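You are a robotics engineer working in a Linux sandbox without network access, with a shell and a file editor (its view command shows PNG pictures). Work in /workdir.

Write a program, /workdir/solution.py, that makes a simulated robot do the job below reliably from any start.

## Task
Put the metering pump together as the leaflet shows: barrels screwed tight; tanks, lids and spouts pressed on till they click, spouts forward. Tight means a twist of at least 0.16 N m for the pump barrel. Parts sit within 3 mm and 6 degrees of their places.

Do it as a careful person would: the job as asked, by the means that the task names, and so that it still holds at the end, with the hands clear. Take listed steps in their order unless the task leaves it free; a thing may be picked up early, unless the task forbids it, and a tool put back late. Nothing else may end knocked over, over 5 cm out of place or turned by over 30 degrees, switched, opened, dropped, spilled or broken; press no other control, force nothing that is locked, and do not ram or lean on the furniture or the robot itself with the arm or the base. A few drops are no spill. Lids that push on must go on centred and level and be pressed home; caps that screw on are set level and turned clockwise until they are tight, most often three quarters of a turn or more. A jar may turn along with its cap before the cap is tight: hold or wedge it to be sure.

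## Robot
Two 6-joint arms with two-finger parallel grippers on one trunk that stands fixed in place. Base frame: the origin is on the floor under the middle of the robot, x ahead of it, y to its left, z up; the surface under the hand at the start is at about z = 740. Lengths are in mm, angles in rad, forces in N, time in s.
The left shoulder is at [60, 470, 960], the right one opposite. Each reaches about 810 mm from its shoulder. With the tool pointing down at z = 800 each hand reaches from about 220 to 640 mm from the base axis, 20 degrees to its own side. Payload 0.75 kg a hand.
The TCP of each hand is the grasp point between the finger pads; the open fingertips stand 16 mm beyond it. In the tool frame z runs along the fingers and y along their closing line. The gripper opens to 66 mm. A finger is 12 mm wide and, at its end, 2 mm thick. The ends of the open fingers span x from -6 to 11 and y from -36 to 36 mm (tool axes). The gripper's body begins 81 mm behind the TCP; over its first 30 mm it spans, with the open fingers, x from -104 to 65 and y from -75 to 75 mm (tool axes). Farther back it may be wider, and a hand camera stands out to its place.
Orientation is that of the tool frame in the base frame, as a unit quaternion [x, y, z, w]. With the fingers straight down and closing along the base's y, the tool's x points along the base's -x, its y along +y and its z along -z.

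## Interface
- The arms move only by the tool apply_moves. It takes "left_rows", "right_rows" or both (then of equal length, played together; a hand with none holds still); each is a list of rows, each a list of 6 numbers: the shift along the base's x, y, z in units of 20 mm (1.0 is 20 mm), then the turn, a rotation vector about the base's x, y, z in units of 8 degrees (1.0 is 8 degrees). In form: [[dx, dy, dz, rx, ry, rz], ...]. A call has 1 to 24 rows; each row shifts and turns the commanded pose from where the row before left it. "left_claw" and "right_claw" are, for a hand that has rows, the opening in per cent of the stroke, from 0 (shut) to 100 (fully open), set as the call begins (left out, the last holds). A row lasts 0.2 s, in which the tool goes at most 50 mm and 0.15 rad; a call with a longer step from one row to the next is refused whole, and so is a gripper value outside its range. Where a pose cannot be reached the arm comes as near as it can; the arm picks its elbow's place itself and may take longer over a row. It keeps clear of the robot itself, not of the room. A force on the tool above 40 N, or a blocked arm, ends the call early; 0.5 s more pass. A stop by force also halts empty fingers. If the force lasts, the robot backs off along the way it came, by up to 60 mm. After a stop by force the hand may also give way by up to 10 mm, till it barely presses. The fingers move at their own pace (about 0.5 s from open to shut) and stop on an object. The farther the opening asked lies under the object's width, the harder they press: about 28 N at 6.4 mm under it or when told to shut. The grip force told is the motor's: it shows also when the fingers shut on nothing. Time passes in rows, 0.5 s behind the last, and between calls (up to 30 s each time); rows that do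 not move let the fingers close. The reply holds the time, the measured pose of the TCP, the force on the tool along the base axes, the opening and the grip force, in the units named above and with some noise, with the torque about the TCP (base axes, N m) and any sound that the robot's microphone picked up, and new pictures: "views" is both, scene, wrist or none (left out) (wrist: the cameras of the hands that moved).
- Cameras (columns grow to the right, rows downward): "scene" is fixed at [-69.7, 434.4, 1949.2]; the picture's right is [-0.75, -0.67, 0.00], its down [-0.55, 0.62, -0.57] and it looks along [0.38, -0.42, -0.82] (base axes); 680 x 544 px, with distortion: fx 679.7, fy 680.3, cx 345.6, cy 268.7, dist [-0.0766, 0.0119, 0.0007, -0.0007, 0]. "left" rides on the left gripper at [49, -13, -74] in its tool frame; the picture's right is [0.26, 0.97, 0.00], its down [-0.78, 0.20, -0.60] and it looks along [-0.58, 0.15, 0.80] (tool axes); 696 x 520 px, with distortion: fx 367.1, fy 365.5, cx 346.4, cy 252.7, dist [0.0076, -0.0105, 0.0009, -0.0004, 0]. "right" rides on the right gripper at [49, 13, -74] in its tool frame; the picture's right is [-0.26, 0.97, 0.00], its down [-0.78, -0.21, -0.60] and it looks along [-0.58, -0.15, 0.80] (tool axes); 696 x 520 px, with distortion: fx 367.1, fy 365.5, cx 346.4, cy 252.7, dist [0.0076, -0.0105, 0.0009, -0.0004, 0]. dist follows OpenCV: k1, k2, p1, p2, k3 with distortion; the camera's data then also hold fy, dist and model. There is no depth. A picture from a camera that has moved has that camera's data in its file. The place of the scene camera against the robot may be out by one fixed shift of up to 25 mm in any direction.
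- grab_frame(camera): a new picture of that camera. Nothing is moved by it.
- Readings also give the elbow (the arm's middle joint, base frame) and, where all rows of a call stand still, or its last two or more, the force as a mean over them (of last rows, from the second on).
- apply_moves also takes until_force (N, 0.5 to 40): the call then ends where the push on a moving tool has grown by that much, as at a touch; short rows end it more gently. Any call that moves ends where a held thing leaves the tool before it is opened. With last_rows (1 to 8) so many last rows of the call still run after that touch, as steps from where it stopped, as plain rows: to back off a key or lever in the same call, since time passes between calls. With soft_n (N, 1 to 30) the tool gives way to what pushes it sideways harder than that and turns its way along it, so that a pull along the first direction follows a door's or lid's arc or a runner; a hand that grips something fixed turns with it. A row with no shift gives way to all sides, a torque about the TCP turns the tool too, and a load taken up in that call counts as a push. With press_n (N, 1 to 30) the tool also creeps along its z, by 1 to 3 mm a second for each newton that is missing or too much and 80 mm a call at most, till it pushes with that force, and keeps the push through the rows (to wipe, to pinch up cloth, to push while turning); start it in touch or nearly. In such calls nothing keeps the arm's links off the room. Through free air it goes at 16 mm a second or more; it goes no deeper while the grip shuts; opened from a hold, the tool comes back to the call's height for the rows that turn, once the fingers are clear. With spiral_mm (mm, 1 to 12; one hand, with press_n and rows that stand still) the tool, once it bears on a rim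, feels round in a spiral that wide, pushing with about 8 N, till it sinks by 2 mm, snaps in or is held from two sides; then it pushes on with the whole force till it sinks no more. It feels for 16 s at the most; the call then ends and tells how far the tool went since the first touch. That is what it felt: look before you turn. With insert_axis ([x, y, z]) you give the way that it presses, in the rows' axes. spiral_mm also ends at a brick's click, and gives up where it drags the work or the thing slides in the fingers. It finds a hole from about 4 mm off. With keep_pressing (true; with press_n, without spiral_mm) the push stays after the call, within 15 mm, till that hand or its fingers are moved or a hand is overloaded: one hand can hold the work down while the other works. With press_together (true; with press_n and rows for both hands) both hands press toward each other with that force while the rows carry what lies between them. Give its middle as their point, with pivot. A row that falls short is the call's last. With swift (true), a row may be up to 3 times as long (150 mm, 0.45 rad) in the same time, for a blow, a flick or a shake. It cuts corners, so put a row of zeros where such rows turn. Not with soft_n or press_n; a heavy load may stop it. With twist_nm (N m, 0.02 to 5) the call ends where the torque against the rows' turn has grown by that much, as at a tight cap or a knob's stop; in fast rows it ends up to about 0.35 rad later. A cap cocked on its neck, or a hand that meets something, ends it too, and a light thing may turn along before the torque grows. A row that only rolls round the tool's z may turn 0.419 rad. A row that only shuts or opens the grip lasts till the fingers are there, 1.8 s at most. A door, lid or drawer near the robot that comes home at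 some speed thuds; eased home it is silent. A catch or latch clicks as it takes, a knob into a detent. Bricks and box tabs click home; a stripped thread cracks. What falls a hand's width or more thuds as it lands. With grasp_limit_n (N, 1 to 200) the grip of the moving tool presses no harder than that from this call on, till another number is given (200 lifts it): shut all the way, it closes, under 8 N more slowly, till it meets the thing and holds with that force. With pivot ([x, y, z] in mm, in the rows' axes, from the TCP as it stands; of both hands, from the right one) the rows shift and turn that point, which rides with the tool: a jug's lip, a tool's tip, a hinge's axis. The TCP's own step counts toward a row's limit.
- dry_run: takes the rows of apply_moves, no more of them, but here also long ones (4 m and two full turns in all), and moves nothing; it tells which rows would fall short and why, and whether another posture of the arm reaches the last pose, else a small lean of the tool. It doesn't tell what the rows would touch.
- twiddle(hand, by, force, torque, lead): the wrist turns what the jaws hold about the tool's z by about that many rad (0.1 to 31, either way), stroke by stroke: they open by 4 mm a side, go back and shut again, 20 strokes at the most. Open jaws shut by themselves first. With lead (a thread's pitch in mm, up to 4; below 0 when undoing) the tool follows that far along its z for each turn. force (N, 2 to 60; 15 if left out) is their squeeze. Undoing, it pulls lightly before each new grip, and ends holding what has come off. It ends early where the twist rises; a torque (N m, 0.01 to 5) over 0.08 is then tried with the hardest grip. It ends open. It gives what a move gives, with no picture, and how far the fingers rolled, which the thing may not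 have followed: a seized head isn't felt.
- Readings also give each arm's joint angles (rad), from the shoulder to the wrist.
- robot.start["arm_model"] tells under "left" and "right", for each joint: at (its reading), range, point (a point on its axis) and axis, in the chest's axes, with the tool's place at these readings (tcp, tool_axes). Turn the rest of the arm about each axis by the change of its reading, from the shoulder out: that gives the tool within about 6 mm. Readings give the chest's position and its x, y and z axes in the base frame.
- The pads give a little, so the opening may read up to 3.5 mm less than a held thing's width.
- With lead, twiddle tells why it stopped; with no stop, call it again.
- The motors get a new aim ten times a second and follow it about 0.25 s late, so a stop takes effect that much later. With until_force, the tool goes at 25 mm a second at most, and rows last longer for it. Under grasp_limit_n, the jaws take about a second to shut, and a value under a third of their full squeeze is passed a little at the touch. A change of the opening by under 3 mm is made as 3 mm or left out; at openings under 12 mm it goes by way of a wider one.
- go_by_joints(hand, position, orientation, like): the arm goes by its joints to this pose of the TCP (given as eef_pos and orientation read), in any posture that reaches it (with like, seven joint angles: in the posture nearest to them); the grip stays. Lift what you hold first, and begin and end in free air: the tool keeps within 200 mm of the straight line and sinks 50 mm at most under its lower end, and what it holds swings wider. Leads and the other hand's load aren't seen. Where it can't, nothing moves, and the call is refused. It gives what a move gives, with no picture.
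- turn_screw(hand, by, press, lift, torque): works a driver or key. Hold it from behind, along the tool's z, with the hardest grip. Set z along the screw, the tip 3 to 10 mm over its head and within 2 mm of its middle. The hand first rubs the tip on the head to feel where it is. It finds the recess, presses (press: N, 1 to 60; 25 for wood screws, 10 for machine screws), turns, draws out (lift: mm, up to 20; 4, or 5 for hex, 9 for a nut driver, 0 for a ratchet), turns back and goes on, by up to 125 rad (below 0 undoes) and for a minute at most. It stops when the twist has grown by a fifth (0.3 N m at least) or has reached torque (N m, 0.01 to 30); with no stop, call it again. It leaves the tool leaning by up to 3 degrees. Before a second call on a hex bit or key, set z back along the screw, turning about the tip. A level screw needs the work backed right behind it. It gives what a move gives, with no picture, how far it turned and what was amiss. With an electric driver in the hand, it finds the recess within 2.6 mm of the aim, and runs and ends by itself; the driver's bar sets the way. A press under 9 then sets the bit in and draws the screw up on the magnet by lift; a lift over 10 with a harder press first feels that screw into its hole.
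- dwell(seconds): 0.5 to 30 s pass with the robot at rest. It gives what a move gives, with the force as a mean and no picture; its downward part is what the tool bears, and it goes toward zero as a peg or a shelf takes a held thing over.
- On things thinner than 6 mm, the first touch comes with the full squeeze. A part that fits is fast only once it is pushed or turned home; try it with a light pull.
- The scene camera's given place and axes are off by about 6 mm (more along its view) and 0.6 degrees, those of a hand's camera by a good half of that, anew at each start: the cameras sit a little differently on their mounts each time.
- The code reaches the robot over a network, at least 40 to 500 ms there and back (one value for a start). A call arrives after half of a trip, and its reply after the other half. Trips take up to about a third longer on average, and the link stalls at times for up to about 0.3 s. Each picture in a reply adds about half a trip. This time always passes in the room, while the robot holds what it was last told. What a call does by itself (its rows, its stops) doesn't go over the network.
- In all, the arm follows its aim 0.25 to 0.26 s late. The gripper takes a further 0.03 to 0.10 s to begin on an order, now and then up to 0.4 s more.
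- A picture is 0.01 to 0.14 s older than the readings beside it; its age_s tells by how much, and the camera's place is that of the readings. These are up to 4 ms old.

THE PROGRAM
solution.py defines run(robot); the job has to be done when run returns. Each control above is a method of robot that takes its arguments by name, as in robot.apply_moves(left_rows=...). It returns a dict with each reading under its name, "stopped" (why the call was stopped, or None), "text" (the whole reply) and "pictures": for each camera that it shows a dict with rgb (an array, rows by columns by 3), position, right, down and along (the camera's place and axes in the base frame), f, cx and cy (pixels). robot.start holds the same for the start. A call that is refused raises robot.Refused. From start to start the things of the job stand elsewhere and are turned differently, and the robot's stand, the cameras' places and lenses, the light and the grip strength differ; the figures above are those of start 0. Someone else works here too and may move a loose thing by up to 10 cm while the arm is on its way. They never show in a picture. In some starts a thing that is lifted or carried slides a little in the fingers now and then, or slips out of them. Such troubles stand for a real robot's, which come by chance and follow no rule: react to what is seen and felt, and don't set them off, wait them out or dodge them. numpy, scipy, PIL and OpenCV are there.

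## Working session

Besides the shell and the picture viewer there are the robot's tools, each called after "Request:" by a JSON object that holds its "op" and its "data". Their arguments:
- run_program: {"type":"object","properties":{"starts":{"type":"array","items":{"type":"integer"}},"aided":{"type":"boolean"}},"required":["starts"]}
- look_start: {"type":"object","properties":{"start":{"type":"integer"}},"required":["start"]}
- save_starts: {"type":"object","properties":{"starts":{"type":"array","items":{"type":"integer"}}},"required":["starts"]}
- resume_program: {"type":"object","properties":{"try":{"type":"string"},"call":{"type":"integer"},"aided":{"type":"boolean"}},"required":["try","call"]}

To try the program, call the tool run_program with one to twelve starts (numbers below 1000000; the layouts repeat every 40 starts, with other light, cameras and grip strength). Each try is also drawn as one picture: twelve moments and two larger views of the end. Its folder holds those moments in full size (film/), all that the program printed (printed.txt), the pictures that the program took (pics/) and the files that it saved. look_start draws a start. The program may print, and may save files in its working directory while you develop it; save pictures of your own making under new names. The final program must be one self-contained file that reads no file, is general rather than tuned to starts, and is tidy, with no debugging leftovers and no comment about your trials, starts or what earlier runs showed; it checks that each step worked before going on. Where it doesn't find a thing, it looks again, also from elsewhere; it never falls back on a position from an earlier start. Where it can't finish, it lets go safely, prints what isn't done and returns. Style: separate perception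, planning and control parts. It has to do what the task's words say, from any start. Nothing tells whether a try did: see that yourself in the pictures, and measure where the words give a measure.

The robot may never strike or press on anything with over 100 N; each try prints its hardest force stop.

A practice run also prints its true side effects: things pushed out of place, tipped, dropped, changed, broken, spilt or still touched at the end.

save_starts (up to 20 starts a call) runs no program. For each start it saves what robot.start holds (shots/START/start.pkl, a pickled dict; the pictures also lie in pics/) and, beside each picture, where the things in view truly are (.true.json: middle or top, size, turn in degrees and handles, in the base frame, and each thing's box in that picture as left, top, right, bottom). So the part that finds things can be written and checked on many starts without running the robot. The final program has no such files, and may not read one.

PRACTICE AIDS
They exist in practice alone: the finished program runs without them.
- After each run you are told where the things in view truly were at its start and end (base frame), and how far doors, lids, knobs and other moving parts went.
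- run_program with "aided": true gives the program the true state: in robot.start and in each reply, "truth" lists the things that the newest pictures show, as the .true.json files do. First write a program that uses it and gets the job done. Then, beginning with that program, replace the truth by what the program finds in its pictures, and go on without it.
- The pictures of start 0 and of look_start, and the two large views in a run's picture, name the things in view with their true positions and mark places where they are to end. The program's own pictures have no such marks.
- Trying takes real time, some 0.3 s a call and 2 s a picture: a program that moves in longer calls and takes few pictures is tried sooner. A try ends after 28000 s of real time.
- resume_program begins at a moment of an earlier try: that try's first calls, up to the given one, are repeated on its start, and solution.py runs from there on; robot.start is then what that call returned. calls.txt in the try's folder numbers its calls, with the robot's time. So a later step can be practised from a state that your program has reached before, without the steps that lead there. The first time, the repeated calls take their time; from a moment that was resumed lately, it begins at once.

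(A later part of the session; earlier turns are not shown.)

```bash
cd /workdir; cat src/h_hands.py; cat src/j_fitter.py
```

```text
from g_control import *
# =============================================================================================
# Control: taking, carrying and leaving parts
# =============================================================================================


class Hands:
    """Both arms, of which one works at a time while the other is parked."""

    def __init__(self, robot, world):
        self.arms, self.world = [Arm(robot, hand) for hand in ("left", "right")], world
        self.arm = None         # the one that is not parked
        self.part = None        # what it holds
        self.planned = None     # the grasp as it was planned
        self.anchor = None      # as it was last measured against something that the part stood on
        self.grasp = None       # and as it was last seen

    @property
    def hold(self):
        """The held part's pose in tool axes."""
        return inverse(self.grasp.tool)

    @property
    def load(self):
        return (self.part.kind.shape, self.hold) if self.part else None

    @property
    def held_pose(self):
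        return self.arm.tool @ self.hold

    def travel(self, arm, posture, opening=None):
        """Takes an arm to a posture along a clear way. Empty fingers are set to an opening first."""
        if self.arm not in (None, arm):
            self.park()
        self.arm, space = arm, Space(self.world.bodies())
        if opening and abs(opening - arm.opening) > 2:
            arm.set_opening(opening)

        def route_between(start, end):
            return route(arm.kinematics, space, start, end, arm.opening, self.load)

        way = route_between(arm.q, posture)
        if way is None:
            halves = route_between(arm.q, arm.parked), route_between(arm.parked, posture)
            if None in halves:
                raise Trouble(f"there is no clear way for the {arm.hand} arm")
            way = halves[0] + halves[1]
        arm.follow(np.vstack([sweep(*leg) for leg in zip([arm.q, *way], way)]))
        self.check_grip()

    def park(self):
        if self.arm:
            self.travel(self.arm, self.arm.parked)
        self.arm = None

    def look_at(self, arm, target, distance, turn=0.0, pitch=0.0):
        """A view of a target from above the loose parts, or None if the arm cannot get one."""
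        posture = viewpoint(arm.kinematics, Space(self.world.bodies()), target, distance, FULL_OPENING,
                            self.load if arm is self.arm else None, math.radians(turn), math.radians(pitch))
        if posture is None:
            return None
        self.travel(arm, posture)
        if not self.part and arm.opening < FULL_OPENING - 3:
            arm.set_opening(FULL_OPENING)
        return arm.look()

    def take(self, part, visit):
        arm, grasp, world = visit.arm, visit.grasp, self.world
        spin = inverse(part.pose) @ visit.pose
        self.travel(arm, arm.kinematics.solve(grasp.standoff(visit.tool)), grasp.opening)
        fit, merit = refit(arm.look(), part, world.bodies(part), [6, 6, 0.8], [1, 1, 4])
        if merit is not None and merit < 0.22:
            part.lose()
            raise Trouble(f"the {part.kind.name} is no longer where it was")
        part.pose = fit.pose @ spin
        world.note_peg(part)
        tool = part.pose @ grasp.tool
        if np.linalg.norm((grasp.standoff(tool) - arm.tool)[:3, 3]) > 2:
            arm.glide(grasp.standoff(tool))
        arm.glide(tool @ pose(-Z * 5), step=10)
        arm.glide(tool, step=3)
        trace('   reached', difference(arm.tool, tool) * [1, 1, 1, 57, 57, 57]) #dev
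        if np.linalg.norm((tool - arm.tool)[:3, 3]) > 2:
            arm.settle(tool, grasp.pads, 1.2)
        arm.set_opening(0)
        trace('   shut', arm.opening, grasp.width, arm.squeeze, difference(arm.tool, tool) * [1, 1, 1, 57, 57, 57]) #dev
        if not -4 < arm.opening - grasp.width < 2:
            arm.set_opening(grasp.opening)
            arm.glide(grasp.standoff(tool))
            part.lose()
            raise Trouble(f"the fingers did not shut on the {part.kind.name}")
        hold = inverse(arm.tool) @ part.pose
        middle = move(hold, Z * ((grasp.pads - hold[:3, 3]) @ hold[:3, 2]))
        hold = shifted(turned(hold, align(hold[:3, 2], unit(hold[:3, 2] * [1, 0, 1])), middle), -Y * middle[1])
        self.part, self.planned, part.pose = part, grasp, None
        self.grasp = self.anchor = replace(grasp, tool=inverse(hold))
        self.measure_hold(arm.look(), self.held_pose[2, 3], 0.8)
        arm.glide(shifted(arm.tool, Z * visit.station.lift), step=5)
        self.watch(arm.look())

    def check_grip(self):
        if self.part and self.arm.opening < self.grasp.width - 4.5:
            part, self.part.last, self.part = self.part, move(self.held_pose, self.part.kind.shape.centre), None
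            raise Trouble(f"the {part.kind.name} slipped out of the fingers")

    def watch(self, view):
        """Sees how the part sits in the fingers now."""
        self.check_grip()
        tool = self.arm.tool
        fit, moved = fit_held(view, self.part.kind.shape, tool @ inverse(self.anchor.tool), tool @ pose(self.grasp.pads),
                              self.world.bodies())
        self.grasp = replace(self.grasp, tool=inverse(fit.pose) @ tool)
        if moved:
            self.anchor = self.grasp

    def measure_hold(self, view, height, doubt):
        """The same, and better, while the part stands at a known height."""
        fit = fit_standing(view, self.part.kind.shape, self.held_pose, height, doubt, self.world.bodies())
        trace('   standing', round(fit.share, 2), round(fit.found), difference(fit.pose, self.held_pose) * [1, 1, 1, 57, 57, 57]) #dev
        self.grasp = self.anchor = replace(self.grasp, tool=inverse(fit.pose) @ self.arm.tool)

    def let_go(self):
        """Opens the fingers and draws back from the part."""
        arm, part = self.arm, self.part
        part.pose, self.part = self.held_pose, None
        arm.set_opening(self.grasp.opening)
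        arm.glide(self.grasp.standoff(arm.tool))

    def get_clear(self):
        """After a step went wrong, lifts a held part out of whatever it may be in."""
        self.check_grip()
        if self.part:
            shape, T, space = self.part.kind.shape, self.held_pose, Space(self.world.bodies())
            if space.part_clearance(shape, T) < 8:
                self.arm.glide(shifted(self.arm.tool, Z * space.lift(shape, T, 15)), step=4)
            self.watch(self.arm.look())
from i_lookout import *
# =============================================================================================
# Control: fitting parts
# =============================================================================================

SEEK = ((0, 0), (0, 0), (1, 0), (-1, 0), (0, 0.9), (0, -0.9), (2, 0), (-2, 0), (1.2, 1.5), (-1.2, -1.5))    # mm
STROKE_STEP = math.radians(10)
TIGHT_TORQUE = 0.13         # N m at the wrist's last joint; a barrel that runs free takes less


@dataclass
class Socket:
    where: object           # gives the part's pose when it is home, from the newest poses of the supports
    supports: list          # parts that make the socket; none if the base does
    entry: float
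    catch: float


class Fitter:
    """Brings the held part home in its socket, or sets it down."""

    def __init__(self, hands, world):
        self.hands, self.world = hands, world

    @property
    def arm(self):
        return self.hands.arm

    def _height(self, goal):
        return self.hands.held_pose[2, 3] - goal[2, 3]

    def _tool_over(self, goal, shift):
        return shifted(goal, shift) @ self.hands.grasp.tool

    def leave(self, visit):
        """Leaves the held part at a station and checks that it has stayed there."""
        part, station, world = self.hands.part, visit.station, self.world
        kind = part.kind
        if station.side is not None:
            spin = pose(R=rot_z(yaw_of(visit.pose) - yaw_of(world.seat(kind, station.side))))
            socket = Socket(lambda: world.seat(kind, station.side) @ spin, world.supports(kind, station.side),
                            kind.entry, kind.catch)
            self._insert(visit, socket)
            self._fasten(kind, socket.where())
            self.hands.let_go()
            self._check_seated(part, socket.where(), station.side)
            return
        if station.peg:
            socket = Socket(lambda: pose(station.peg.pose[:3, 3], visit.pose[:3, :3]), [station.peg], PEG.shape.top, 0)
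            self._insert(visit, socket)
        else:
            self._set_down(visit)
        self._ease()
        self.hands.let_go()

    def _set_down(self, visit):
        hands, arm = self.hands, self.arm
        hands.travel(arm, arm.kinematics.solve(shifted(visit.tool, Z * 32)))
        self._watch(arm.look(), visit)
        arm.glide(self._tool_over(visit.pose, Z * 12))
        arm.glide(self._tool_over(visit.pose, Z * 5), step=3)
        if abs(self._lower(visit.pose, 0)) > 6:
            raise Trouble(f"the {hands.part.kind.name} did not come to stand on the board")

    def _watch(self, view, visit):
        self.hands.watch(view)
        change = difference(self.hands.grasp.tool, visit.grasp.tool)
        if np.linalg.norm(change[3:]) > 0.1 or np.linalg.norm(change[:3]) > 6:
            raise Trouble(f"the {self.hands.part.kind.name} has slid in the fingers")

    def _locate(self, view, socket, doubt):
        """Sees where the socket is, as this arm has it."""
        world, held = self.world, [(self.hands.part.kind.shape, self.hands.held_pose)]
        if not any(support.kind is PEG for support in socket.supports):
            start = world.base if doubt < 1 else pose(world.base[:3, 3] * [1, 1, 0], rot_z(yaw_of(world.base)))
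            base = fit_base(view, start, world.bodies()[1:] + held, doubt)
            if base is None:
                world.base_astray = True
                raise Trouble("the pump base is no longer where it was")
            world.move_base(base)
        for support in socket.supports:
            wobble = doubt if support.kind.family in ("piston", "peg") else 0.5
            fit, _ = refit(view, support, world.bodies(support) + held, [wobble, wobble, 0.3], wobble / 1.5)
            if fit.share > 0.3:
                support.pose = fit.pose

    def _insert(self, visit, socket):
        """Looks at a socket from aside and from above, then finds it with the part's foot."""
        hands, arm, world = self.hands, self.arm, self.world
        lift = Z * visit.station.lift
        supports = [support.body for support in socket.supports] or world.bodies()[:1]
        aside = socket_viewpoint(arm.kinematics, arm.view, shifted(visit.tool, lift), arm.opening, hands.load, supports,
                                 world.bodies(), move(visit.pose, Z * socket.entry))
        trace('   aside', (aside - visit.tool)[:3, 3]) #dev
        hands.travel(arm, arm.kinematics.solve(aside))
        self._watch(view := arm.look(), visit)
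        self._locate(view, socket, 1.5)
        hover = self._tool_over(socket.where(), lift)
        arm.glide(shifted(hover, Z * max(aside[2, 3] - hover[2, 3], 10)), step=15)
        arm.glide(hover)
        self._watch(view := arm.look(), visit)
        self._locate(view, socket, 0.6)
        if lift[2] > socket.entry + 20:
            arm.settle(self._tool_over(socket.where(), lift), hands.hold[:3, 3], 1.2)
        out = unit(-arm.tool[:3, 0] * [1, 1, 0])
        for ahead, across in SEEK:
            goal, arm.heard = socket.where(), ""
            start = self._tool_over(goal, Z * (socket.entry + 2.5) + ahead * out + across * np.cross(Z, out))
            arm.glide(start, step=5)
            arm.settle(start, hands.hold[:3, 3], 0.4)
            height = self._lower(goal, socket.entry)
            if height < max((socket.entry + socket.catch) / 2 + 0.4, socket.entry - 5):
                return
            self._watch(view := arm.look(), visit)
            self._locate(view, socket, 0.6)
            if abs(self._height(socket.where()) - socket.entry) < 2.5:
                hands.measure_hold(view, socket.where()[2, 3] + socket.entry, 0.4)
            trace('   missed', (hands.held_pose - socket.where())[:3, 3]) #dev
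            arm.glide(shifted(arm.tool, Z * 5), step=5)
        raise Trouble(f"the {hands.part.kind.name} did not go in")

    def _lower(self, goal, entry):
        """Lowers the held part till something bears it; gives its height over the goal."""
        arm, wanted = self.arm, self._height(goal)
        while wanted > -10:
            step = 5 if 9 < wanted < entry - 6 else 2
            arm.advance(-Z * step)
            wanted -= step
            lag = self._height(goal) - wanted
            trace(f'    lower {wanted:.1f}', (self.hands.held_pose - goal)[:3, 3], arm.force, arm.heard) #dev
            if lag > 6.5 or (lag > 2.5 and arm.force[2] > 6):
                break
        self.hands.check_grip()
        return self._height(goal)

    def _press(self, goal, limit, done):
        """Presses down harder and harder, up to a force, till something is done."""
        arm = self.arm
        tool = arm.kinematics.tool(arm.wanted)
        for force in range(4, 48, 4):
            if done() or arm.force[2] > limit or self._height(goal) < -5:
                break
            arm.press(tool, -Z * force)
            trace(f'    press {force}', (self.hands.held_pose - goal)[:3, 3], arm.force, arm.heard) #dev
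        else:
            force = 44
        for way in (X, Y, -X, -Y, 0 * Z):
            if done():
                break
            arm.press(shifted(tool, 2 * way), -Z * max(force - 8, 0))
            trace(f'    wiggle', (self.hands.held_pose - goal)[:3, 3], arm.force, arm.heard) #dev

    def _ease(self):
        self.arm.press(self.arm.tool, -Z * 2)

    def _fasten(self, kind, goal):
        arm = self.arm
        if kind.family == "barrel":
            return self._screw(goal)

        def home():
            return "snap" in arm.heard if kind.family in CLICKING else self._height(goal) < 2

        try:
            self._press(goal, 29 if kind.family in CLICKING else 18, home)
        except Trouble:
            trace('    press stopped', arm.force, arm.heard) #dev
            self.hands.check_grip()
        self._ease()
        if not home():
            raise Trouble(f"the {kind.name} did not go home")

    def _swing(self, goal, grasp):
        """The least and the greatest turn of the hand about the barrel at which it can hold it."""
        kinematics, space, ends = self.arm.kinematics, Space(self.world.bodies()), []
        for way in (-1, 1):
            turn, last = 0.0, kinematics.solve(goal @ grasp.tool)
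            while abs(turn) < 2.0:
                tool = goal @ pose(R=rot_z(turn + way * STROKE_STEP / 2)) @ grasp.tool
                q = kinematics.solve(np.array([tool, shifted(tool, 6 * Z)]))
                if not (in_range(q).all() and np.abs(q - last).max() < 0.4
                        and np.isfinite(crowding_cost(kinematics, space, [tool], grasp.opening))):
                    break
                turn, last = turn + way * STROKE_STEP / 2, q[0]
            ends.append(turn)
        return ends

    def _screw(self, goal):
        """Turns a barrel clockwise, stroke by stroke, till it twice does not turn on and stands on the plate."""
        hands, arm = self.hands, self.arm
        part, height, turn, tight = hands.part, hands.part.kind.catch, 0.0, 0
        low, high = self._swing(goal, hands.grasp)

        def postures(start, end):
            turns = np.linspace(start, end, int(abs(end - start) / STROKE_STEP + 1.5) + 1)[1:]
            return arm.kinematics.solve(shifted(goal, Z * max(height, 0)) @ np.array([pose(R=rot_z(a)) for a in turns]) @ hands.grasp.tool)

        for _ in range(60):
            while turn > low + 0.01:
                start, turn = turn, max(turn - (2 if tight else 3) * STROKE_STEP, low)
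                height -= THREAD_PITCH * (start - turn) / (2 * math.pi)
                try:
                    arm.follow(postures(start, turn), push=-Z * 3 * (height > 4), touching=True, rest=0)
                except Trouble:
                    trace('    stroke stopped', arm.force) #dev
                    turn = wrap(yaw_of(hands.held_pose) - yaw_of(goal))
                    break
                torque = -arm.tool[:3, 2] @ arm.kinematics.shoulder[:3, :3] @ arm.torque
                trace(f'    turn {(part.kind.catch - height) * 240:.0f} torque {torque:.2f}', (hands.held_pose - goal)[:3, 3], arm.force, arm.opening, arm.heard) #dev
                if torque > TIGHT_TORQUE and height < 1.5:
                    tight += 1
                    break
            arm.set_opening(hands.grasp.opening)
            if tight > 1 or height < -1.2:
                seen = Part(part.kind, shifted(goal, Z * max(height, 0)))
                fit, _ = refit(arm.look(), seen, self.world.bodies(), [1, 1, 3], 0.7)
                height, tight = fit.pose[2, 3] - goal[2, 3], 0
                if height < 1.6:
                    return
            if hands.grasp is not hands.planned:
                hands.grasp = hands.planned
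                low, high = self._swing(goal, hands.grasp)
            start, turn = turn, min(high, max(turn, low + 1.0)) if tight else high
            way = postures(start, turn)
            arm.follow(way)
            tool = arm.kinematics.tool(way[-1])
            if np.linalg.norm((tool - arm.tool)[:3, 3]) > 1.8:
                arm.settle(tool, hands.grasp.pads, 1.2)
            arm.set_opening(0)
            hands.check_grip()
        hands.let_go()
        raise Trouble(f"the {part.kind.name} did not get tight")

    def _check_seated(self, part, goal, side):
        part.pose = goal
        fit, merit = refit(self.arm.look(), part, self.world.bodies(part), 2, 2)
        if merit is None or merit < 0.25:
            view = self.hands.look_at(self.arm, part.centre, 220, 0, 25)
            fit, merit = refit(view, part, self.world.bodies(part), 2, 2) if view else (fit, merit)
        miss = difference(fit.pose, goal)
        clicked = part.kind.family in CLICKING
        if not clicked and merit is not None and (merit < 0.12 or np.linalg.norm(miss[:3]) > 3.5 and merit > 0.3):
            part.lose()
            raise Trouble(f"the {part.kind.name} did not stay in its place")
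        part.side = side
```

```bash
cd /workdir; cat src/a_geometry.py src/b_shapes.py src/b2_kit.py src/c2_world.py
```

```text
import copy
import functools
import itertools
import math
from dataclasses import dataclass, replace
from operator import itemgetter

import cv2
import numpy as np
from scipy.optimize import least_squares
from scipy.spatial import ConvexHull
from scipy.spatial.transform import Rotation

# =============================================================================================
# Geometry
# =============================================================================================

X, Y, Z = np.eye(3)
DOWN = np.diag([-1.0, 1.0, -1.0])


def unit(v):
    return v / (np.linalg.norm(v, axis=-1, keepdims=True) + 1e-12)


def rot_y(angle):
    c, s = math.cos(angle), math.sin(angle)
    return np.array([[c, 0, s], [0, 1, 0], [-s, 0, c]])


def rot_z(angle):
    c, s = math.cos(angle), math.sin(angle)
    return np.array([[c, -s, 0], [s, c, 0], [0, 0, 1]])


def from_rotvec(v):
    return cv2.Rodrigues(np.array(v, float))[0]


def to_rotvec(R):
    sine = np.array([R[2, 1] - R[1, 2], R[0, 2] - R[2, 0], R[1, 0] - R[0, 1]]) / 2
    angle = math.atan2(math.hypot(*sine), (R.trace() - 1) / 2)
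    return sine / np.sinc(angle / math.pi) if angle < 3 else Rotation.from_matrix(R).as_rotvec()


def align(a, b):
    """The smallest rotation that takes direction a to direction b."""
    axis = np.cross(a, b)
    if np.linalg.norm(axis) < 1e-9:
        return np.eye(3) if a @ b > 0 else from_rotvec(unit(np.cross(a, [0.6, 0.8, 0])) * math.pi)
    return from_rotvec(unit(axis) * math.atan2(np.linalg.norm(axis), a @ b))


def wrap(angle):
    return (angle + math.pi) % (2 * math.pi) - math.pi


def pose(p=(0, 0, 0), R=None):
    T = np.eye(4)
    T[:3, 3] = p
    if R is not None:
        T[:3, :3] = R
    return T


def inverse(T):
    return pose(-T[:3, :3].T @ T[:3, 3], T[:3, :3].T)


def move(T, points):
    return np.asarray(points) @ T[:3, :3].T + T[:3, 3]


def shifted(T, shift):
    return pose(T[:3, 3] + shift, T[:3, :3])


def turned(T, R, pivot):
    return pose(pivot + R @ (T[:3, 3] - pivot), R @ T[:3, :3])


def displaced(T, step):
    """T shifted by step[:3] and turned about its own origin by step[3:], both in outer axes."""
    return pose(T[:3, 3] + step[:3], from_rotvec(step[3:]) @ T[:3, :3])


def difference(T, start):
    """The step for which displaced(start, step) is T."""
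    return np.r_[T[:3, 3] - start[:3, 3], to_rotvec(T[:3, :3] @ start[:3, :3].T)]


def tilt_of(T):
    return math.acos(min(1.0, max(-1.0, T[2, 2])))


def yaw_of(T):
    return math.atan2(T[1, 0] - T[0, 1], T[0, 0] + T[1, 1])


def ramp(x, low, high):
    return np.clip((x - low) / (high - low), 0, 1)


TRACE=[] #dev
def trace(*a): [f(*a) for f in TRACE] #dev
from a_geometry import *
# =============================================================================================
# The kit: shapes of the parts and their places on the pump base (mm)
# =============================================================================================

GREEN, BLUE, RED, BRASS, WOOD, GREY, WHITE, BLACK, UNKNOWN = range(9)


class Shape:
    """A union of cylinders (end, end, radius, material) and boxes (corner, corner, material)."""

    def __init__(self, rods=(), boxes=()):
        self.foot = np.array([r[0] for r in rods], float).reshape(-1, 3)
        span = np.array([r[1] for r in rods], float).reshape(-1, 3) - self.foot
        self.axis, self.length = unit(span), np.linalg.norm(span, axis=1)
        self.radius = np.array([r[2] for r in rods], float)
        self.low = np.array([b[0] for b in boxes], float).reshape(-1, 3)
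        self.high = np.array([b[1] for b in boxes], float).reshape(-1, 3)
        self.material = np.array([piece[-1] for piece in (*rods, *boxes)])
        self._sample_edges()
        self._sample_surface()
        ends = np.array([self.edge_points.min(0), self.edge_points.max(0)])
        self.centre, self.top = ends.mean(0), ends[1, 2]
        self.bound = np.linalg.norm(self.edge_points - self.centre, axis=1).max()

    def _sample_edges(self):
        """Points along the rims and box edges, and along the axes for the cylinders' flanks."""
        edges, flanks = [], []
        for k, (foot, axis, length, radius) in enumerate(
                zip(self.foot, self.axis, self.length, self.radius)):
            count = int(np.clip(radius * 4, 12, 72))
            angle = np.arange(count) * 2 * math.pi / count
            out = np.c_[np.cos(angle), np.sin(angle), np.zeros(count)] @ align(Z, axis).T
            gap = 2 * math.pi * radius / count
            for height in (0, length) if length > 0.5 else (length,):
                edges += [(foot + axis * height + o * radius, np.cross(axis, o) * gap, k) for o in out]
            count = int(length / 2)
            flanks += [(foot + axis * length * (i + 0.5) / count, axis * length / count, k)
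                       for i in range(count)]
        for k, (low, high) in enumerate(zip(self.low, self.high), len(self.foot)):
            for along, a, b in itertools.product(range(3), (0, 1), (0, 1)):
                count = int(np.clip((high - low)[along] / 2.5, 1, 50))
                step = np.eye(3)[along] * (high - low) / count
                start = low + np.roll([0, a, b], along) * (high - low)
                edges += [(start + step * (i + 0.5), step, k) for i in range(count)]
        self.edge_points, self.edge_steps, self.edge_pieces = map(np.array, zip(*edges))
        self.flanks = tuple(map(np.array, zip(*flanks))) if flanks else None

    def _sample_surface(self):
        """Points all over the cylinders and along the boxes' edges."""
        points = [self.edge_points[self.edge_pieces >= len(self.foot)]]
        for foot, axis, length, radius in zip(self.foot, self.axis, self.length, self.radius):
            rings = [(radius, height) for height in np.linspace(0, length, int(length / 6) + 2)]
            rings += itertools.product(np.arange(radius - 6, 0, -6), (0, length))
            for size, height in rings:
                angle = np.linspace(0, 2 * math.pi, int(size) + 5, endpoint=False)
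                ring = np.c_[np.cos(angle), np.sin(angle), 0 * angle] * size
                points.append(foot + axis * height + ring @ align(Z, axis).T)
        points = np.vstack(points)
        self.surface = points[self.distance(points) > -0.5]

    def edges(self, eye):
        """Points that may lie on an outline seen from the eye, their tangents and their pieces."""
        if self.flanks is None:
            return self.edge_points, self.edge_steps, self.edge_pieces
        centre, step, piece = self.flanks
        axis, radius = self.axis[piece], self.radius[piece, None]
        out = eye - centre
        out -= axis * (out * axis).sum(1, keepdims=True)
        ratio = np.minimum(radius / (np.linalg.norm(out, axis=1, keepdims=True) + 1e-9), 1)
        middle = centre + unit(out) * radius * ratio
        side = np.cross(axis, unit(out)) * radius * np.sqrt(1 - ratio ** 2)
        return (np.vstack([self.edge_points, middle + side, middle - side]),
                np.vstack([self.edge_steps, step, step]), np.r_[self.edge_pieces, piece, piece])

    def cast(self, eye, rays):
        """How far each unit ray goes to the shape (inf if it misses), and the piece that it hits."""
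        start = eye - self.foot
        start_along = (start * self.axis).sum(1)
        ray_along = rays @ self.axis.T + 1e-12
        a = np.maximum(1 - ray_along ** 2, 1e-12)
        b = rays @ start.T - ray_along * start_along
        c = (start ** 2).sum(1) - start_along ** 2 - self.radius ** 2
        root = np.sqrt(np.maximum(b * b - a * c, 0))
        caps = -start_along / ray_along, (self.length - start_along) / ray_along
        slabs = [(corner - eye) / (rays[:, None] + 1e-12) for corner in (self.low, self.high)]
        enter = np.hstack([np.maximum((-b - root) / a, np.minimum(*caps)), np.minimum(*slabs).max(2)])
        leave = np.hstack([np.minimum((-b + root) / a, np.maximum(*caps)), np.maximum(*slabs).min(2)])
        enter[(enter >= leave) | (enter < 0)] = np.inf
        return enter.min(1), enter.argmin(1)

    def distance(self, points):
        """Signed distance of each point from the shape."""
        start = points[:, None] - self.foot
        along = (start * self.axis).sum(2)
        rods = np.stack([np.sqrt(np.maximum((start ** 2).sum(2) - along ** 2, 0)) - self.radius,
                         np.abs(along - self.length / 2) - self.length / 2], 2)
        boxes = np.maximum(self.low - points[:, None], points[:, None] - self.high)
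        return np.hstack([np.linalg.norm(np.maximum(d, 0), axis=2) + np.minimum(d.max(2), 0)
                          for d in (rods, boxes)]).min(1)


def stack(sections, at=(0, 0)):
    """Upright cylinders (bottom, top, radius, material) on one axis."""
    return [((*at, bottom), (*at, top), radius, material) for bottom, top, radius, material in sections]


from b_shapes import *

PLATE_TOP, TABLE_TOP = 30.0, -10.0
SIDES = {BLUE: 1, RED: -1}
BOSS, SPIGOT, NIPPLE = np.array([-18.0, 45.0]), np.array([52.0, 45.0]), np.array([-68.0, 20.5])


def base_shape():
    rods = []
    for colour, boss_mark, boss, spigot_mark, spigot in ((BLUE, 21.3, 11.8, 30.8, 11.55), (RED, 19.3, 9.95, 24.75, 9.8)):
        side = [1, SIDES[colour]]
        rods += stack([(30, 30.1, boss_mark, colour), (30, 39.5, boss, BRASS)], BOSS * side)
        rods += stack([(30, 30.1, spigot_mark, colour), (30, 40.7, spigot, BRASS)], SPIGOT * side)
        rods += stack([(30, 40, 3.9, BRASS)], NIPPLE * side)
    return Shape(rods, [((-83.6, -83.4, 6.6), (86.3, 83.4, 30), GREY), ((-95, -100, 0), (95, 100, 6.6), BLACK)])


BASE = base_shape()
BOARD = Shape(boxes=[((-135, -440, TABLE_TOP), (205, 440, 0), GREEN)])
TABLE = Shape(boxes=[((-400, -900, TABLE_TOP - 30), (600, 900, TABLE_TOP), GREY)])
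LEAFLET = Shape(boxes=[((0, -210, 0), (2, 210, 282), WHITE)])
LEAFLET_ROOM = Shape(boxes=[((0, -450, 0), (2, 450, 282), UNKNOWN)])     # stands in till it is found
LEAFLET_LEAN = math.radians(20)
HEADROOM = 95.0     # no loose part stands higher


@dataclass(eq=False)
class Kind:
    """A kind of thing. Its frame has the origin in the middle of its foot and z along its axis."""
    name: str
    family: str
    colour: int             # by which it is looked for
    shape: Shape
    grips: tuple = ()       # (height on the axis, width there, depth beyond the TCP)
    seat: float = 0.0       # height of its foot over the foot of what it goes on
    entry: float = 0.0      # how far over its seat it meets the rim of its socket
    catch: float = 0.0      # how far over its seat the thread or the catch stops it
    ups: tuple = (Z, X, -Z)     # its directions that can point up when it rests
    round: bool = True

    def resting(self, up, step=15):
        """Its poses at rest on level ground at the origin, with a direction up, for each turn that differs."""
        R = align(up, Z)
        middle = R @ self.shape.centre * [1, 1, 0] if up[2] == 0 else 0 * Z
        level = pose(-middle - Z * (self.shape.surface @ R[2]).min(), R)
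        angles = [0] if self.round and up[2] else np.radians(np.arange(0, 360, step))
        return [pose(R=rot_z(angle)) @ level for angle in angles]


def barrel(name, colour, radius, bore):
    shape = Shape(stack([(0, 11, radius + 2.1, colour), (11, 57.5, radius, colour), (57.5, 57.6, bore, BLACK)]))
    return Kind(name, "barrel", colour, shape, [(44, 2 * radius, 3), (32, 2 * radius, 6)], PLATE_TOP, 9.5, 4.7)


def tank(name, colour, radius):
    shape = Shape(stack([(0, 13.6, radius, colour), (13.6, 94.2, radius, WHITE), (94.2, 94.3, radius - 3.1, UNKNOWN)]))
    return Kind(name, "tank", colour, shape, [(72, 2 * radius, 3), (56, 2 * radius, 6)], PLATE_TOP, 10.7, 1)


def lid(name, colour, radius):
    shape = Shape(stack([(0, 6.5, radius - 5.5, colour), (6.5, 16.5, radius, colour), (16.5, 19, radius - 1.8, colour)]))
    return Kind(name, "lid", colour, shape, [(13, 2 * radius, 9)], 89, 6, 3)


def piston(name, colour, radius):
    shape = Shape(stack([(0, 0.8, radius - 1, colour), (0.8, 3.7, radius, colour), (3.7, 5.8, radius, BLACK),
                         (5.8, 14.8, radius, colour), (14.8, 16.9, radius, BLACK), (16.9, 20.5, radius, colour),
                         (20.5, 21.5, radius - 1, colour), (21.5, 60, 3.9, GREY), (60, 73.5, 5.9, colour),
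                         (73.5, 90, 2.93, GREY), (90, 91, 1.93, GREY)]))
    return Kind(name, "piston", colour, shape, [(67, 12, 6)], 10.6, 47.4, ups=(Z, X))


def strainer():
    shape = Shape(stack([(0, 13, 5.8, BRASS), (13, 29.4, 5.8, GREY), (29.4, 32.6, 5.8, BRASS)]))
    return Kind("strainer", "strainer", BRASS, shape, [(27, 12, 8), (24, 12, 12), (22, 12, 15.5)], PLATE_TOP, 10.7)


def yoke():
    holes = [rod for side in (1, -1) for rod in stack([(14.6, 14.7, 3.66, BLACK)], (0, 44.6 * side))]
    shape = Shape(stack([(14.6, 26, 7, BLACK), (26, 36.8, 16.6, BLACK), (36.8, 39.5, 15, BLACK)]) + holes,
                  [((-10.7, -57.4, 0), (10.7, 57.4, 14.3), GREEN), ((-10.7, -57.4, 14.3), (10.7, 57.4, 14.6), GREY)])
    return Kind("yoke", "yoke", BLACK, shape, [(31, 34, 7)], 74, 17, round=False)


def spout():
    tube = [(-out, 0, height) for out, height in
            ((0, 23.7), (0, 55), (3.1, 62.3), (10.5, 65.4), (41.4, 65.4), (46, 63.5), (47.9, 58.9), (47.9, 49.7))]
    shape = Shape(stack([(0, 23.7, 9.85, BLACK)]) + [(a, b, 3, GREY) for a, b in zip(tube, tube[1:])])
    return Kind("spout", "spout", BLACK, shape, [(15, 20, 7), (44, 6, 4)], PLATE_TOP, 10, 1.5, (Z, Y, -Y), False)


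STRAINER, YOKE, SPOUT = strainer(), yoke(), spout()
THREAD_PITCH = 1.5
CLICKING = ("tank", "lid", "spout")
RACK = Kind("rack", "rack", WOOD, Shape(boxes=[((-22.3, -115, 0), (22.3, 115, 12), WOOD)]), ups=(Z,), round=False)
PEG = Kind("peg", "peg", WOOD, Shape(stack([(0, 12, 3.9, WOOD)])), ups=(Z,))
LEAFLET_STEPS = [
    [barrel("blue barrel", BLUE, 16.25, 9.95), barrel("red barrel", RED, 14.25, 7.45)],
    [STRAINER, STRAINER],
    [tank("resin tank", BLUE, 28), tank("hardener tank", RED, 22)],
    [lid("blue lid", BLUE, 28.8), lid("red lid", RED, 22.8)],
    [piston("blue piston", BLUE, 9), piston("red piston", RED, 6.45)],
    [YOKE],
    [SPOUT, SPOUT]]
from c_vision import *
# =============================================================================================
# What is known of the table
# =============================================================================================


@dataclass(eq=False)
class Part:
    kind: Kind
    pose: np.ndarray = None     # None while it is in a hand or has not been found
    side: int = None            # where on the pump it has been mounted: 1 left, -1 right, 0 middle
    last: np.ndarray = None     # where it was when it went missing

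    @property
    def body(self):
        return self.kind.shape, self.pose

    @property
    def centre(self):
        return move(self.pose, self.kind.shape.centre)

    @property
    def mounted(self):
        return self.side is not None

    def lose(self):
        self.last, self.pose, self.side = self.centre, None, None


class World:
    """Poses are in the frame that the pump base had when it was first seen."""

    def __init__(self):
        self.base, self.base_astray = pose(), False
        self.leaflet = (LEAFLET_ROOM, pose([205, 0, TABLE_TOP], rot_y(LEAFLET_LEAN)))
        self.parts = [Part(kind) for step in LEAFLET_STEPS for kind in step]
        self.holders = []       # the rack and the pegs

    def bodies(self, *without):
        placed = [part.body for part in self.parts + self.holders if part.pose is not None and part not in without]
        return [(BASE, self.base), (BOARD, pose()), (TABLE, pose()), self.leaflet] + placed

    def move_base(self, T):
        for part in self.parts:
            if part.mounted:
                part.pose = T @ inverse(self.base) @ part.pose
        self.base = T

    def note_peg(self, part):
        """A spout that stands on the board has a peg in it."""
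        if part.kind is SPOUT and tilt_of(part.pose) < 0.1 and abs(part.pose[2, 3]) < 4:
            self.holders = [holder for holder in self.holders if np.linalg.norm((holder.pose - part.pose)[:3, 3]) > 15]
            self.holders.append(Part(PEG, pose(part.pose[:3, 3])))

    def supports(self, kind, side):
        """The mounted parts that a part goes on; none for one that goes on the base."""
        below = {"lid": "tank", "piston": "barrel", "yoke": "piston"}.get(kind.family)
        return [part for part in self.parts if part.mounted and part.kind.family == below and side in (0, part.side)]

    def seat(self, kind, side):
        """The pose in which a part is home."""
        supports = self.supports(kind, side)
        if not supports:
            socket = {"barrel": BOSS, "spout": NIPPLE}.get(kind.family, SPIGOT)
            return self.base @ pose([*socket * [1, side], kind.seat])
        mouths = [move(part.pose, Z * (kind.seat + kind.entry)) for part in supports]
        across = (mouths[0] - mouths[1]) * supports[0].side if len(mouths) > 1 else self.base[:3, 1]
        return pose(np.mean(mouths, 0) - Z * kind.entry, rot_z(math.atan2(-across[0], across[1])))

    def open_steps(self):
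        """The parts that are still missing on the pump, step by step of the leaflet, as (kind, side)."""
        done = [(part.kind, part.side) for part in self.parts]
        steps = [[task for task in zip(step, (1, -1) if len(step) > 1 else (0,)) if task not in done]
                 for step in LEAFLET_STEPS]
        return [step for step in steps if step]
```

```bash
cd /workdir; cat src/c_vision.py src/d2_tracking.py
```

```text
from b2_kit import *
# =============================================================================================
# Perception: pictures, outlines and pose fitting
# =============================================================================================

BOARD_TINT = np.array([-0.22, -0.17])      # log(R/G) and log(B/G) of the board in white light
FINGER = [np.array(hull) for hull in (     # convex hulls in tool axes, y from the jaw's opening
    [(8.3, 0, 16), (-1.7, 0, 16), (8, 1, 16), (-1, 1, 16), (20, 6.5, -37), (19.4, 23.8, -36.4),
     (-27.7, 7.5, -58.9), (-9, 20, -25), (3, 9.2, -59.4)],
    [(20, 6.3, -39), (25.5, 26, -43.3), (27, 9, -48), (28.1, 25, -47.7), (30, 10, -56), (28, 24.9, -54.5),
     (27, 11, -64), (20.4, 24.6, -62.1), (8, 11, -75), (5.7, 28.3, -72.3), (3, 7, -36), (3, 26, -36)])]


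class Lighting:
    """How the green board looks to one camera; it gives the white point and the exposure."""

    def __init__(self):
        self.tint, self.level = BOARD_TINT, math.log(100)

    def update(self, red, blue, level):
        green, warm = -0.8 * red - 0.6 * blue, 0.6 * red - 0.8 * blue
        board = (green > 0.16) & (green < 0.5) & (np.abs(warm) < 0.3) & (level > math.log(45))
        if board.mean() > 0.03:
            self.tint = np.array([np.median(red[board]), np.median(blue[board])])
            self.level = np.median(level[board])


def material_maps(rgb, lighting):
    """For each pixel, how well it matches each material (0 to 1)."""
    logs = np.log(cv2.GaussianBlur(rgb.astype(np.float32), (0, 0), 0.8) + 8)
    red, blue, level = logs[..., 0] - logs[..., 1], logs[..., 2] - logs[..., 1], logs.max(2)
    lighting.update(red[::4, ::4], blue[::4, ::4], level[::4, ::4])
    white = (lighting.tint - BOARD_TINT).astype(np.float32)
    red, blue, level = red - white[0], blue - white[1], level - np.float32(lighting.level)
    maps = np.zeros((UNKNOWN + 1, *level.shape), np.float32)
    maps[BLUE] = ramp(blue, 0.10, 0.26) * ramp(-red, 0.05, 0.2)
    maps[RED] = ramp(red + 0.6 * blue, 0.14, 0.32)
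    maps[BRASS] = ramp(-blue - np.maximum(red, 0), 0.27, 0.45)
    rest = np.clip(1 - maps.sum(0), 0, 1)
    maps[WOOD] = rest * ramp(0.6 * red - 0.8 * blue, 0.2, 0.34)
    maps[GREEN] = (rest - maps[WOOD]) * ramp(-0.8 * red - 0.6 * blue, 0.10, 0.19) * ramp(level, -1.3, -0.9)
    neutral = rest - maps[WOOD] - maps[GREEN]
    maps[BLACK] = np.maximum(neutral * ramp(-level, 0.15, 0.55), ramp(-level, 1.0, 1.4))
    maps[WHITE] = neutral * ramp(level, -0.3, 0.1)
    maps[GREY] = neutral * ramp(level, -0.9, -0.5)
    return maps


class View:
    """One picture with the best known pose of its camera."""

    def __init__(self, picture, camera, lighting):
        self.rgb = np.ascontiguousarray(picture["rgb"], np.uint8)
        self.size = np.array(self.rgb.shape[1::-1])
        self.focal = np.array([picture["f"], picture.get("fy", picture["f"])])
        self.middle = np.array([picture["cx"], picture["cy"]])
        self.lens = np.array(picture.get("dist", np.zeros(5)), float)
        self.camera = camera
        self.maps = (material_maps(self.rgb, lighting) * 255).astype(np.uint8)
        self.free = np.ones(self.rgb.shape[:2], np.uint8)

    @property
    def eye(self):
        return self.camera[:3, 3]

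    def project(self, points):
        local = (points - self.eye) @ self.camera[:3, :3]
        flat = np.clip(local[..., :2] / np.maximum(local[..., 2:], 1e-3), -30, 30)
        return (flat + self._bend(np.clip(flat, -1.1, 1.1))) * self.focal + self.middle

    def rays(self, pixels):
        bent = (pixels - self.middle) / self.focal
        flat = bent - self._bend(bent - self._bend(bent))
        return unit(np.c_[flat, np.ones(len(flat))]) @ self.camera[:3, :3].T

    def _bend(self, flat):
        k1, k2, p1, p2, k3 = self.lens
        x, y = flat[..., 0], flat[..., 1]
        r2 = x * x + y * y
        radial = r2 * (k1 + r2 * (k2 + r2 * k3))
        return np.stack([x * radial + 2 * p1 * x * y + p2 * (r2 + 2 * x * x),
                         y * radial + 2 * p2 * x * y + p1 * (r2 + 2 * y * y)], -1)

    def _index(self, pixels):
        at = np.clip(np.rint(pixels), 0, self.size - 1).astype(int)
        return at[..., 1], at[..., 0]

    def sees(self, pixels):
        inside = ((pixels > 2) & (pixels < self.size - 3)).all(-1)
        return inside & (self.free[self._index(pixels)] > 0)

    def match(self, material, pixels):
        return self.maps[(material, *self._index(pixels))] / np.float32(255)

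    def brightness(self, pixels):
        return np.log(self.rgb[self._index(pixels)].mean(-1) + 8)

    def finger_rims(self, tool, opening):
        """For each piece of the fingers, the corners on its outline: in tool axes and in the picture."""
        for hull, side in itertools.product(FINGER, (1, -1)):
            corners = (hull + Y * opening / 2) * [1, side, 1]
            pixels = self.project(move(tool, corners))
            rim = cv2.convexHull(pixels.astype(np.float32), returnPoints=False)[:, 0]
            yield corners[rim], pixels[rim]

    def hide_fingers(self, tool, opening, margin=3):
        self.free[:] = 1
        for _, pixels in self.finger_rims(tool, opening):
            cv2.fillConvexPoly(self.free, np.rint(pixels).astype(np.int32), 0)
        self.free = cv2.erode(self.free, np.ones((2 * margin + 1, 2 * margin + 1), np.uint8))


def cast(scene, eye, rays):
    """Depth, material, body and piece that each ray meets in a list of (shape, pose)."""
    depth = np.full(len(rays), np.inf)
    material, body, piece = np.full(len(rays), UNKNOWN), np.full(len(rays), -1), np.full(len(rays), -1)
    for k, (shape, T) in enumerate(scene):
        to_centre = move(T, shape.centre) - eye
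        near = np.flatnonzero(to_centre @ to_centre - (rays @ to_centre) ** 2 < (shape.bound + 1) ** 2)
        if len(near):
            reach, hit = shape.cast(move(inverse(T), eye), rays[near] @ T[:3, :3])
            first = reach < depth[near]
            near, hit = near[first], hit[first]
            depth[near], material[near], body[near], piece[near] = reach[first], shape.material[hit], k, hit
    return depth, material, body, piece


@dataclass
class Outline:
    points: np.ndarray      # in the shape's frame
    pixels: np.ndarray
    normals: np.ndarray     # in the picture, pointing out of the piece
    inner: np.ndarray       # materials on both sides
    outer: np.ndarray
    weight: np.ndarray


def visible_outline(view, shape, T, others):
    """The edges of a shape that should show in a view as borders between materials."""
    points, steps, pieces = shape.edges(move(inverse(T), view.eye))
    pixels = view.project(move(T, points))
    tangents = view.project(move(T, points + steps * 0.01)) - pixels
    keep = view.sees(pixels)
    points, pixels, tangents, pieces = points[keep], pixels[keep], tangents[keep] * 100, pieces[keep]
    normals = unit(tangents[:, ::-1] * [1, -1])
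    probes = np.vstack([pixels, pixels + normals * 0.8, pixels - normals * 0.8])
    depth, material, body, piece = (
        a.reshape(3, -1) for a in cast([(shape, T), *others], view.eye, view.rays(probes)))
    own = (body == 0) & (piece == pieces)
    keep = (own[1] != own[2]) & (material[1] != material[2])
    keep &= depth[0] > np.linalg.norm(move(T, points) - view.eye, axis=1) - 1.5
    normals[own[1]] *= -1
    inner, outer = np.where(own[1], material[1:], material[:0:-1])
    weight = np.minimum(np.linalg.norm(tangents, axis=1) / 4, 1)
    return Outline(points[keep], pixels[keep], normals[keep], inner[keep], outer[keep], weight[keep])


def find_edges(view, outline, reach):
    """Offset of the best matching edge along each normal (px), and how clear it is (0 to 1)."""
    offsets = np.arange(-reach - 4, reach + 5)
    probes = outline.pixels[:, None] + outline.normals[:, None] * offsets[:, None]
    tangents = outline.normals[:, None, ::-1] * [1, -1]
    colours = np.mean([cv2.remap(view.rgb, (probes + tangents * k).astype(np.float32), None, cv2.INTER_LINEAR)
                       for k in (-1, 0, 1)], 0, np.float32)

    def at(values, shift):
        return values[:, 4 + shift:len(offsets) - 4 + shift]

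    def sides(material):
        match = view.match(material[:, None], probes)
        return (at(match, -2) + at(match, -3)) / 2, (at(match, 2) + at(match, 3)) / 2

    step = (at(colours, 1) - at(colours, -1)) + 0.4 * (at(colours, 2) - at(colours, -2))
    slope = np.linalg.norm(step, axis=2)
    (inner_in, inner_out), (outer_in, outer_out) = sides(outline.inner), sides(outline.outer)
    contrast = np.clip(np.maximum(inner_in - inner_out, (outer_out - outer_in) * (0.5 + inner_in / 2)), 0, 1)
    darker_inside = (outline.inner == BLACK) * 1 - (outline.outer == BLACK)
    possible = at(view.sees(probes), 0) & (darker_inside[:, None] * step.sum(2) >= 0)
    strong = slope ** 2 / (slope ** 2 + 35 ** 2)
    clear = (0.7 * contrast * slope / (slope + 15) + 0.3 * strong) * possible
    clear[:, 1:-1] *= (slope[:, 1:-1] >= slope[:, :-2]) & (slope[:, 1:-1] >= slope[:, 2:])
    score = clear * np.exp(-0.5 * (offsets[4:-4] / reach) ** 2)
    best, rows = score[:, 1:-1].argmax(1) + 1, np.arange(len(score))
    before, peak, after = (slope[rows, best + k] for k in (-1, 0, 1))
    fraction = np.clip(0.5 * (after - before) / np.maximum(2 * peak - before - after, 1e-3), -0.5, 0.5)
    return best - reach + fraction, clear[rows, best]


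@dataclass
class Fit:
    pose: np.ndarray
    information: np.ndarray     # inverse covariance of a step about the shape's origin
    found: float                # weight of the edges that were found where the shape has them
    expected: float             # weight of the edges that should show

    @property
    def share(self):
        return self.found / max(self.expected, 1e-9)


def edge_equations(view, T, outline, reach):
    """Linear equations (rows, offsets, weights) that the edges of one view put on a step of T."""
    offsets, clear = find_edges(view, outline, reach)
    points = move(T, outline.points)
    slopes = np.stack([((view.project(points + axis * 0.01) - outline.pixels) * outline.normals).sum(1)
                       for axis in (X, Y, Z)], 1) * 100
    return np.c_[slopes, np.cross(points - T[:3, 3], slopes)], offsets, outline.weight * ramp(clear, 0.03, 0.5)


def robust_step(rows, offsets, weights, prior, away, reach):
    """Solves edge equations, with little heed to outliers, for a step and its information matrix."""
    step = np.zeros(len(prior))
    for scale in np.geomspace(reach, max(reach / 6, 0.5), 6):
        trust = weights / (1 + ((offsets - rows @ step) / scale) ** 2) ** 2 / max(scale, 1) ** 2
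        information = (rows.T * trust) @ rows
        step = np.linalg.solve(information + prior, (rows.T * trust) @ offsets - prior @ away)
    return step, information


def fit_pose(views, shape, start, prior, others=(), reaches=(12, 8, 5, 3, 3), guess=None):
    """Moves a shape onto its edges in the views. The prior is an information matrix about start."""
    T, fit = start if guess is None else guess, Fit(start, np.zeros((6, 6)), 0.0, 0.0)
    for reach in reaches:
        outlines = [(view, visible_outline(view, shape, T, others)) for view in views]
        equations = [edge_equations(view, T, line, reach) for view, line in outlines if len(line.points)]
        if not equations:
            break
        rows, offsets, weights = map(np.concatenate, zip(*equations))
        step, information = robust_step(rows, offsets, weights, prior, difference(T, start), reach)
        T = displaced(T, step)
        fit = Fit(T, information, float(weights[np.abs(offsets - rows @ step) < 1.2].sum()),
                  float(sum(line.weight.sum() for _, line in outlines)))
    return fit


def spread(shift, turn):
    """An information matrix from standard deviations (mm and degrees, one or three of each)."""
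    return np.diag(np.r_[np.ones(3) * shift, np.radians(np.ones(3) * turn)] ** -2.0)


def spread_about(T, frame, shift, turn):
    """The same for a pose T, with the deviations given about the origin and the axes of another frame."""
    axes, lever = frame[:3, :3].T, frame[:3, 3] - T[:3, 3]
    change = np.block([[axes, axes @ np.cross(np.eye(3), lever).T], [0 * axes, axes]])
    return change.T @ spread(shift, turn) @ change


def finger_shift(view, tool, opening):
    """How far the open fingers are from where the tool's pose has them, in tool axes."""
    shift = np.zeros(3)
    for reach in (30, 16, 8, 4, 3):
        T, points, normals = tool @ pose(shift), [], []
        for corners, pixels in view.finger_rims(T, opening):
            points += [np.linspace(a, b, 24)[2:-2] for a, b in zip(corners, np.roll(corners, -1, 0))]
            normals.append(np.repeat(unit((np.roll(pixels, -1, 0) - pixels)[:, ::-1] * [1, -1]), 20, 0))
        points, normals = np.vstack(points), np.vstack(normals)
        pixels = view.project(move(T, points))
        view.hide_fingers(T, opening, 0)
        keep = view.sees(pixels + 3 * normals)
        view.free[:] = 1
        same = np.ones(keep.sum(), int)
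        outline = Outline(points[keep], pixels[keep], normals[keep], BLACK * same, UNKNOWN * same, 0.3 * same)
        rows, offsets, weights = edge_equations(view, T, outline, reach)
        shift += robust_step(rows[:, :3] @ T[:3, :3], offsets, weights, np.eye(3) / 16, shift, reach)[0]
    return shift
from d_finding import *
# =============================================================================================
# Perception: keeping track of things in single views
# =============================================================================================


def refit(view, part, others, shift, turn):
    """Fits a part near its known pose. Gives the fit, and its merit if enough of the part should show."""
    fit = fit_pose([view], part.kind.shape, part.pose, spread(shift, turn), others, (16, 10, 6, 4, 3, 3))
    merit = fit.share * math.sqrt(likeness([view], part.kind, fit.pose, others))
    shows = fit.expected > 12 and view.sees(view.project(part.centre))
    trace('   refit',part.kind.name,round(merit,2),round(fit.share,2),round(fit.expected),shows,difference(fit.pose,part.pose)*[1,1,1,57,57,57]) #dev
    return fit, merit if shows else None


def fit_base(view, start, others, doubt):
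    """Fits the pump base near a pose that is known to about doubt (mm); None if it is not there."""
    for size, reaches in ((doubt, (8, 5, 3, 3)), (8, (25, 16, 10, 6, 4, 3))):
        fit = fit_pose([view], BASE, start, spread([size, size, doubt / 2], np.array([doubt, doubt, 2 * size]) * 0.13),
                       others, reaches)
        trace('   base',round(fit.share,2),round(fit.found),difference(fit.pose,start)*[1,1,1,57,57,57]) #dev
        if fit.share > 0.45:
            return fit.pose
        if fit.expected < 60:
            return start
    return None


def fit_held(view, shape, start, pads, others):
    """Fits a held part that may have slid down or swung between the pads, whose frame is given.

    Gives the fit and whether the part has left the pose in which it was held.
    """
    closing = pads[:3, 1]
    down = unit(-Z + closing * closing[2])
    frame = pose(pads[:3, 3], np.c_[np.cross(closing, down), closing, down])

    def fit_from(slide, swing, across):
        T = shifted(turned(start, from_rotvec(closing * swing), pads[:3, 3]), down * slide)
        return fit_pose([view], shape, T, spread_about(T, frame, [across, 0.4, 2.5], [0.8, 5 * across, 0.8]), others)

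    def worth(fit):
        return fit.found * fit.share

    steady = fit_from(0, 0, 0.5)
    trials = [(slide, 0) for slide in range(0, 30, 5)] + list(itertools.product((0, 12), (-0.45, -0.2, 0.2, 0.45)))
    moved = max((fit_from(*trial, 1.2) for trial in trials), key=worth)
    trace('   held',round(steady.share,2),round(steady.found),difference(steady.pose,start)*[1,1,1,57,57,57],'| moved',round(moved.share,2),round(moved.found),difference(moved.pose,start)*[1,1,1,57,57,57]) #dev
    return (moved, True) if worth(moved) > 1.3 * worth(steady) + 2 else (steady, False)


def fit_standing(view, shape, start, height, doubt, others):
    """Fits a held part whose origin is known to be at a height, which tells its distance from the camera."""
    ray = start[:3, 3] - view.eye
    start = shifted(start, ray / ray[2] * (height - start[2, 3]))
    return fit_pose([view], shape, start, spread([1.5, 1.5, doubt], [1.2, 1.2, 1.2]), others)


def outline_near(view, camera, bodies, others, point):
    """How much of some bodies' outlines would show near a point if a view's camera were elsewhere."""
    view, total = copy.copy(view), 0.0
    view.camera = camera
    for shape, T in bodies:
        outline = visible_outline(view, shape, T, [body for body in others if body[1] is not T])
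        total += outline.weight @ np.exp(-0.5 * ((move(T, outline.points) - point) ** 2).sum(1) / 35 ** 2)
    return total
```

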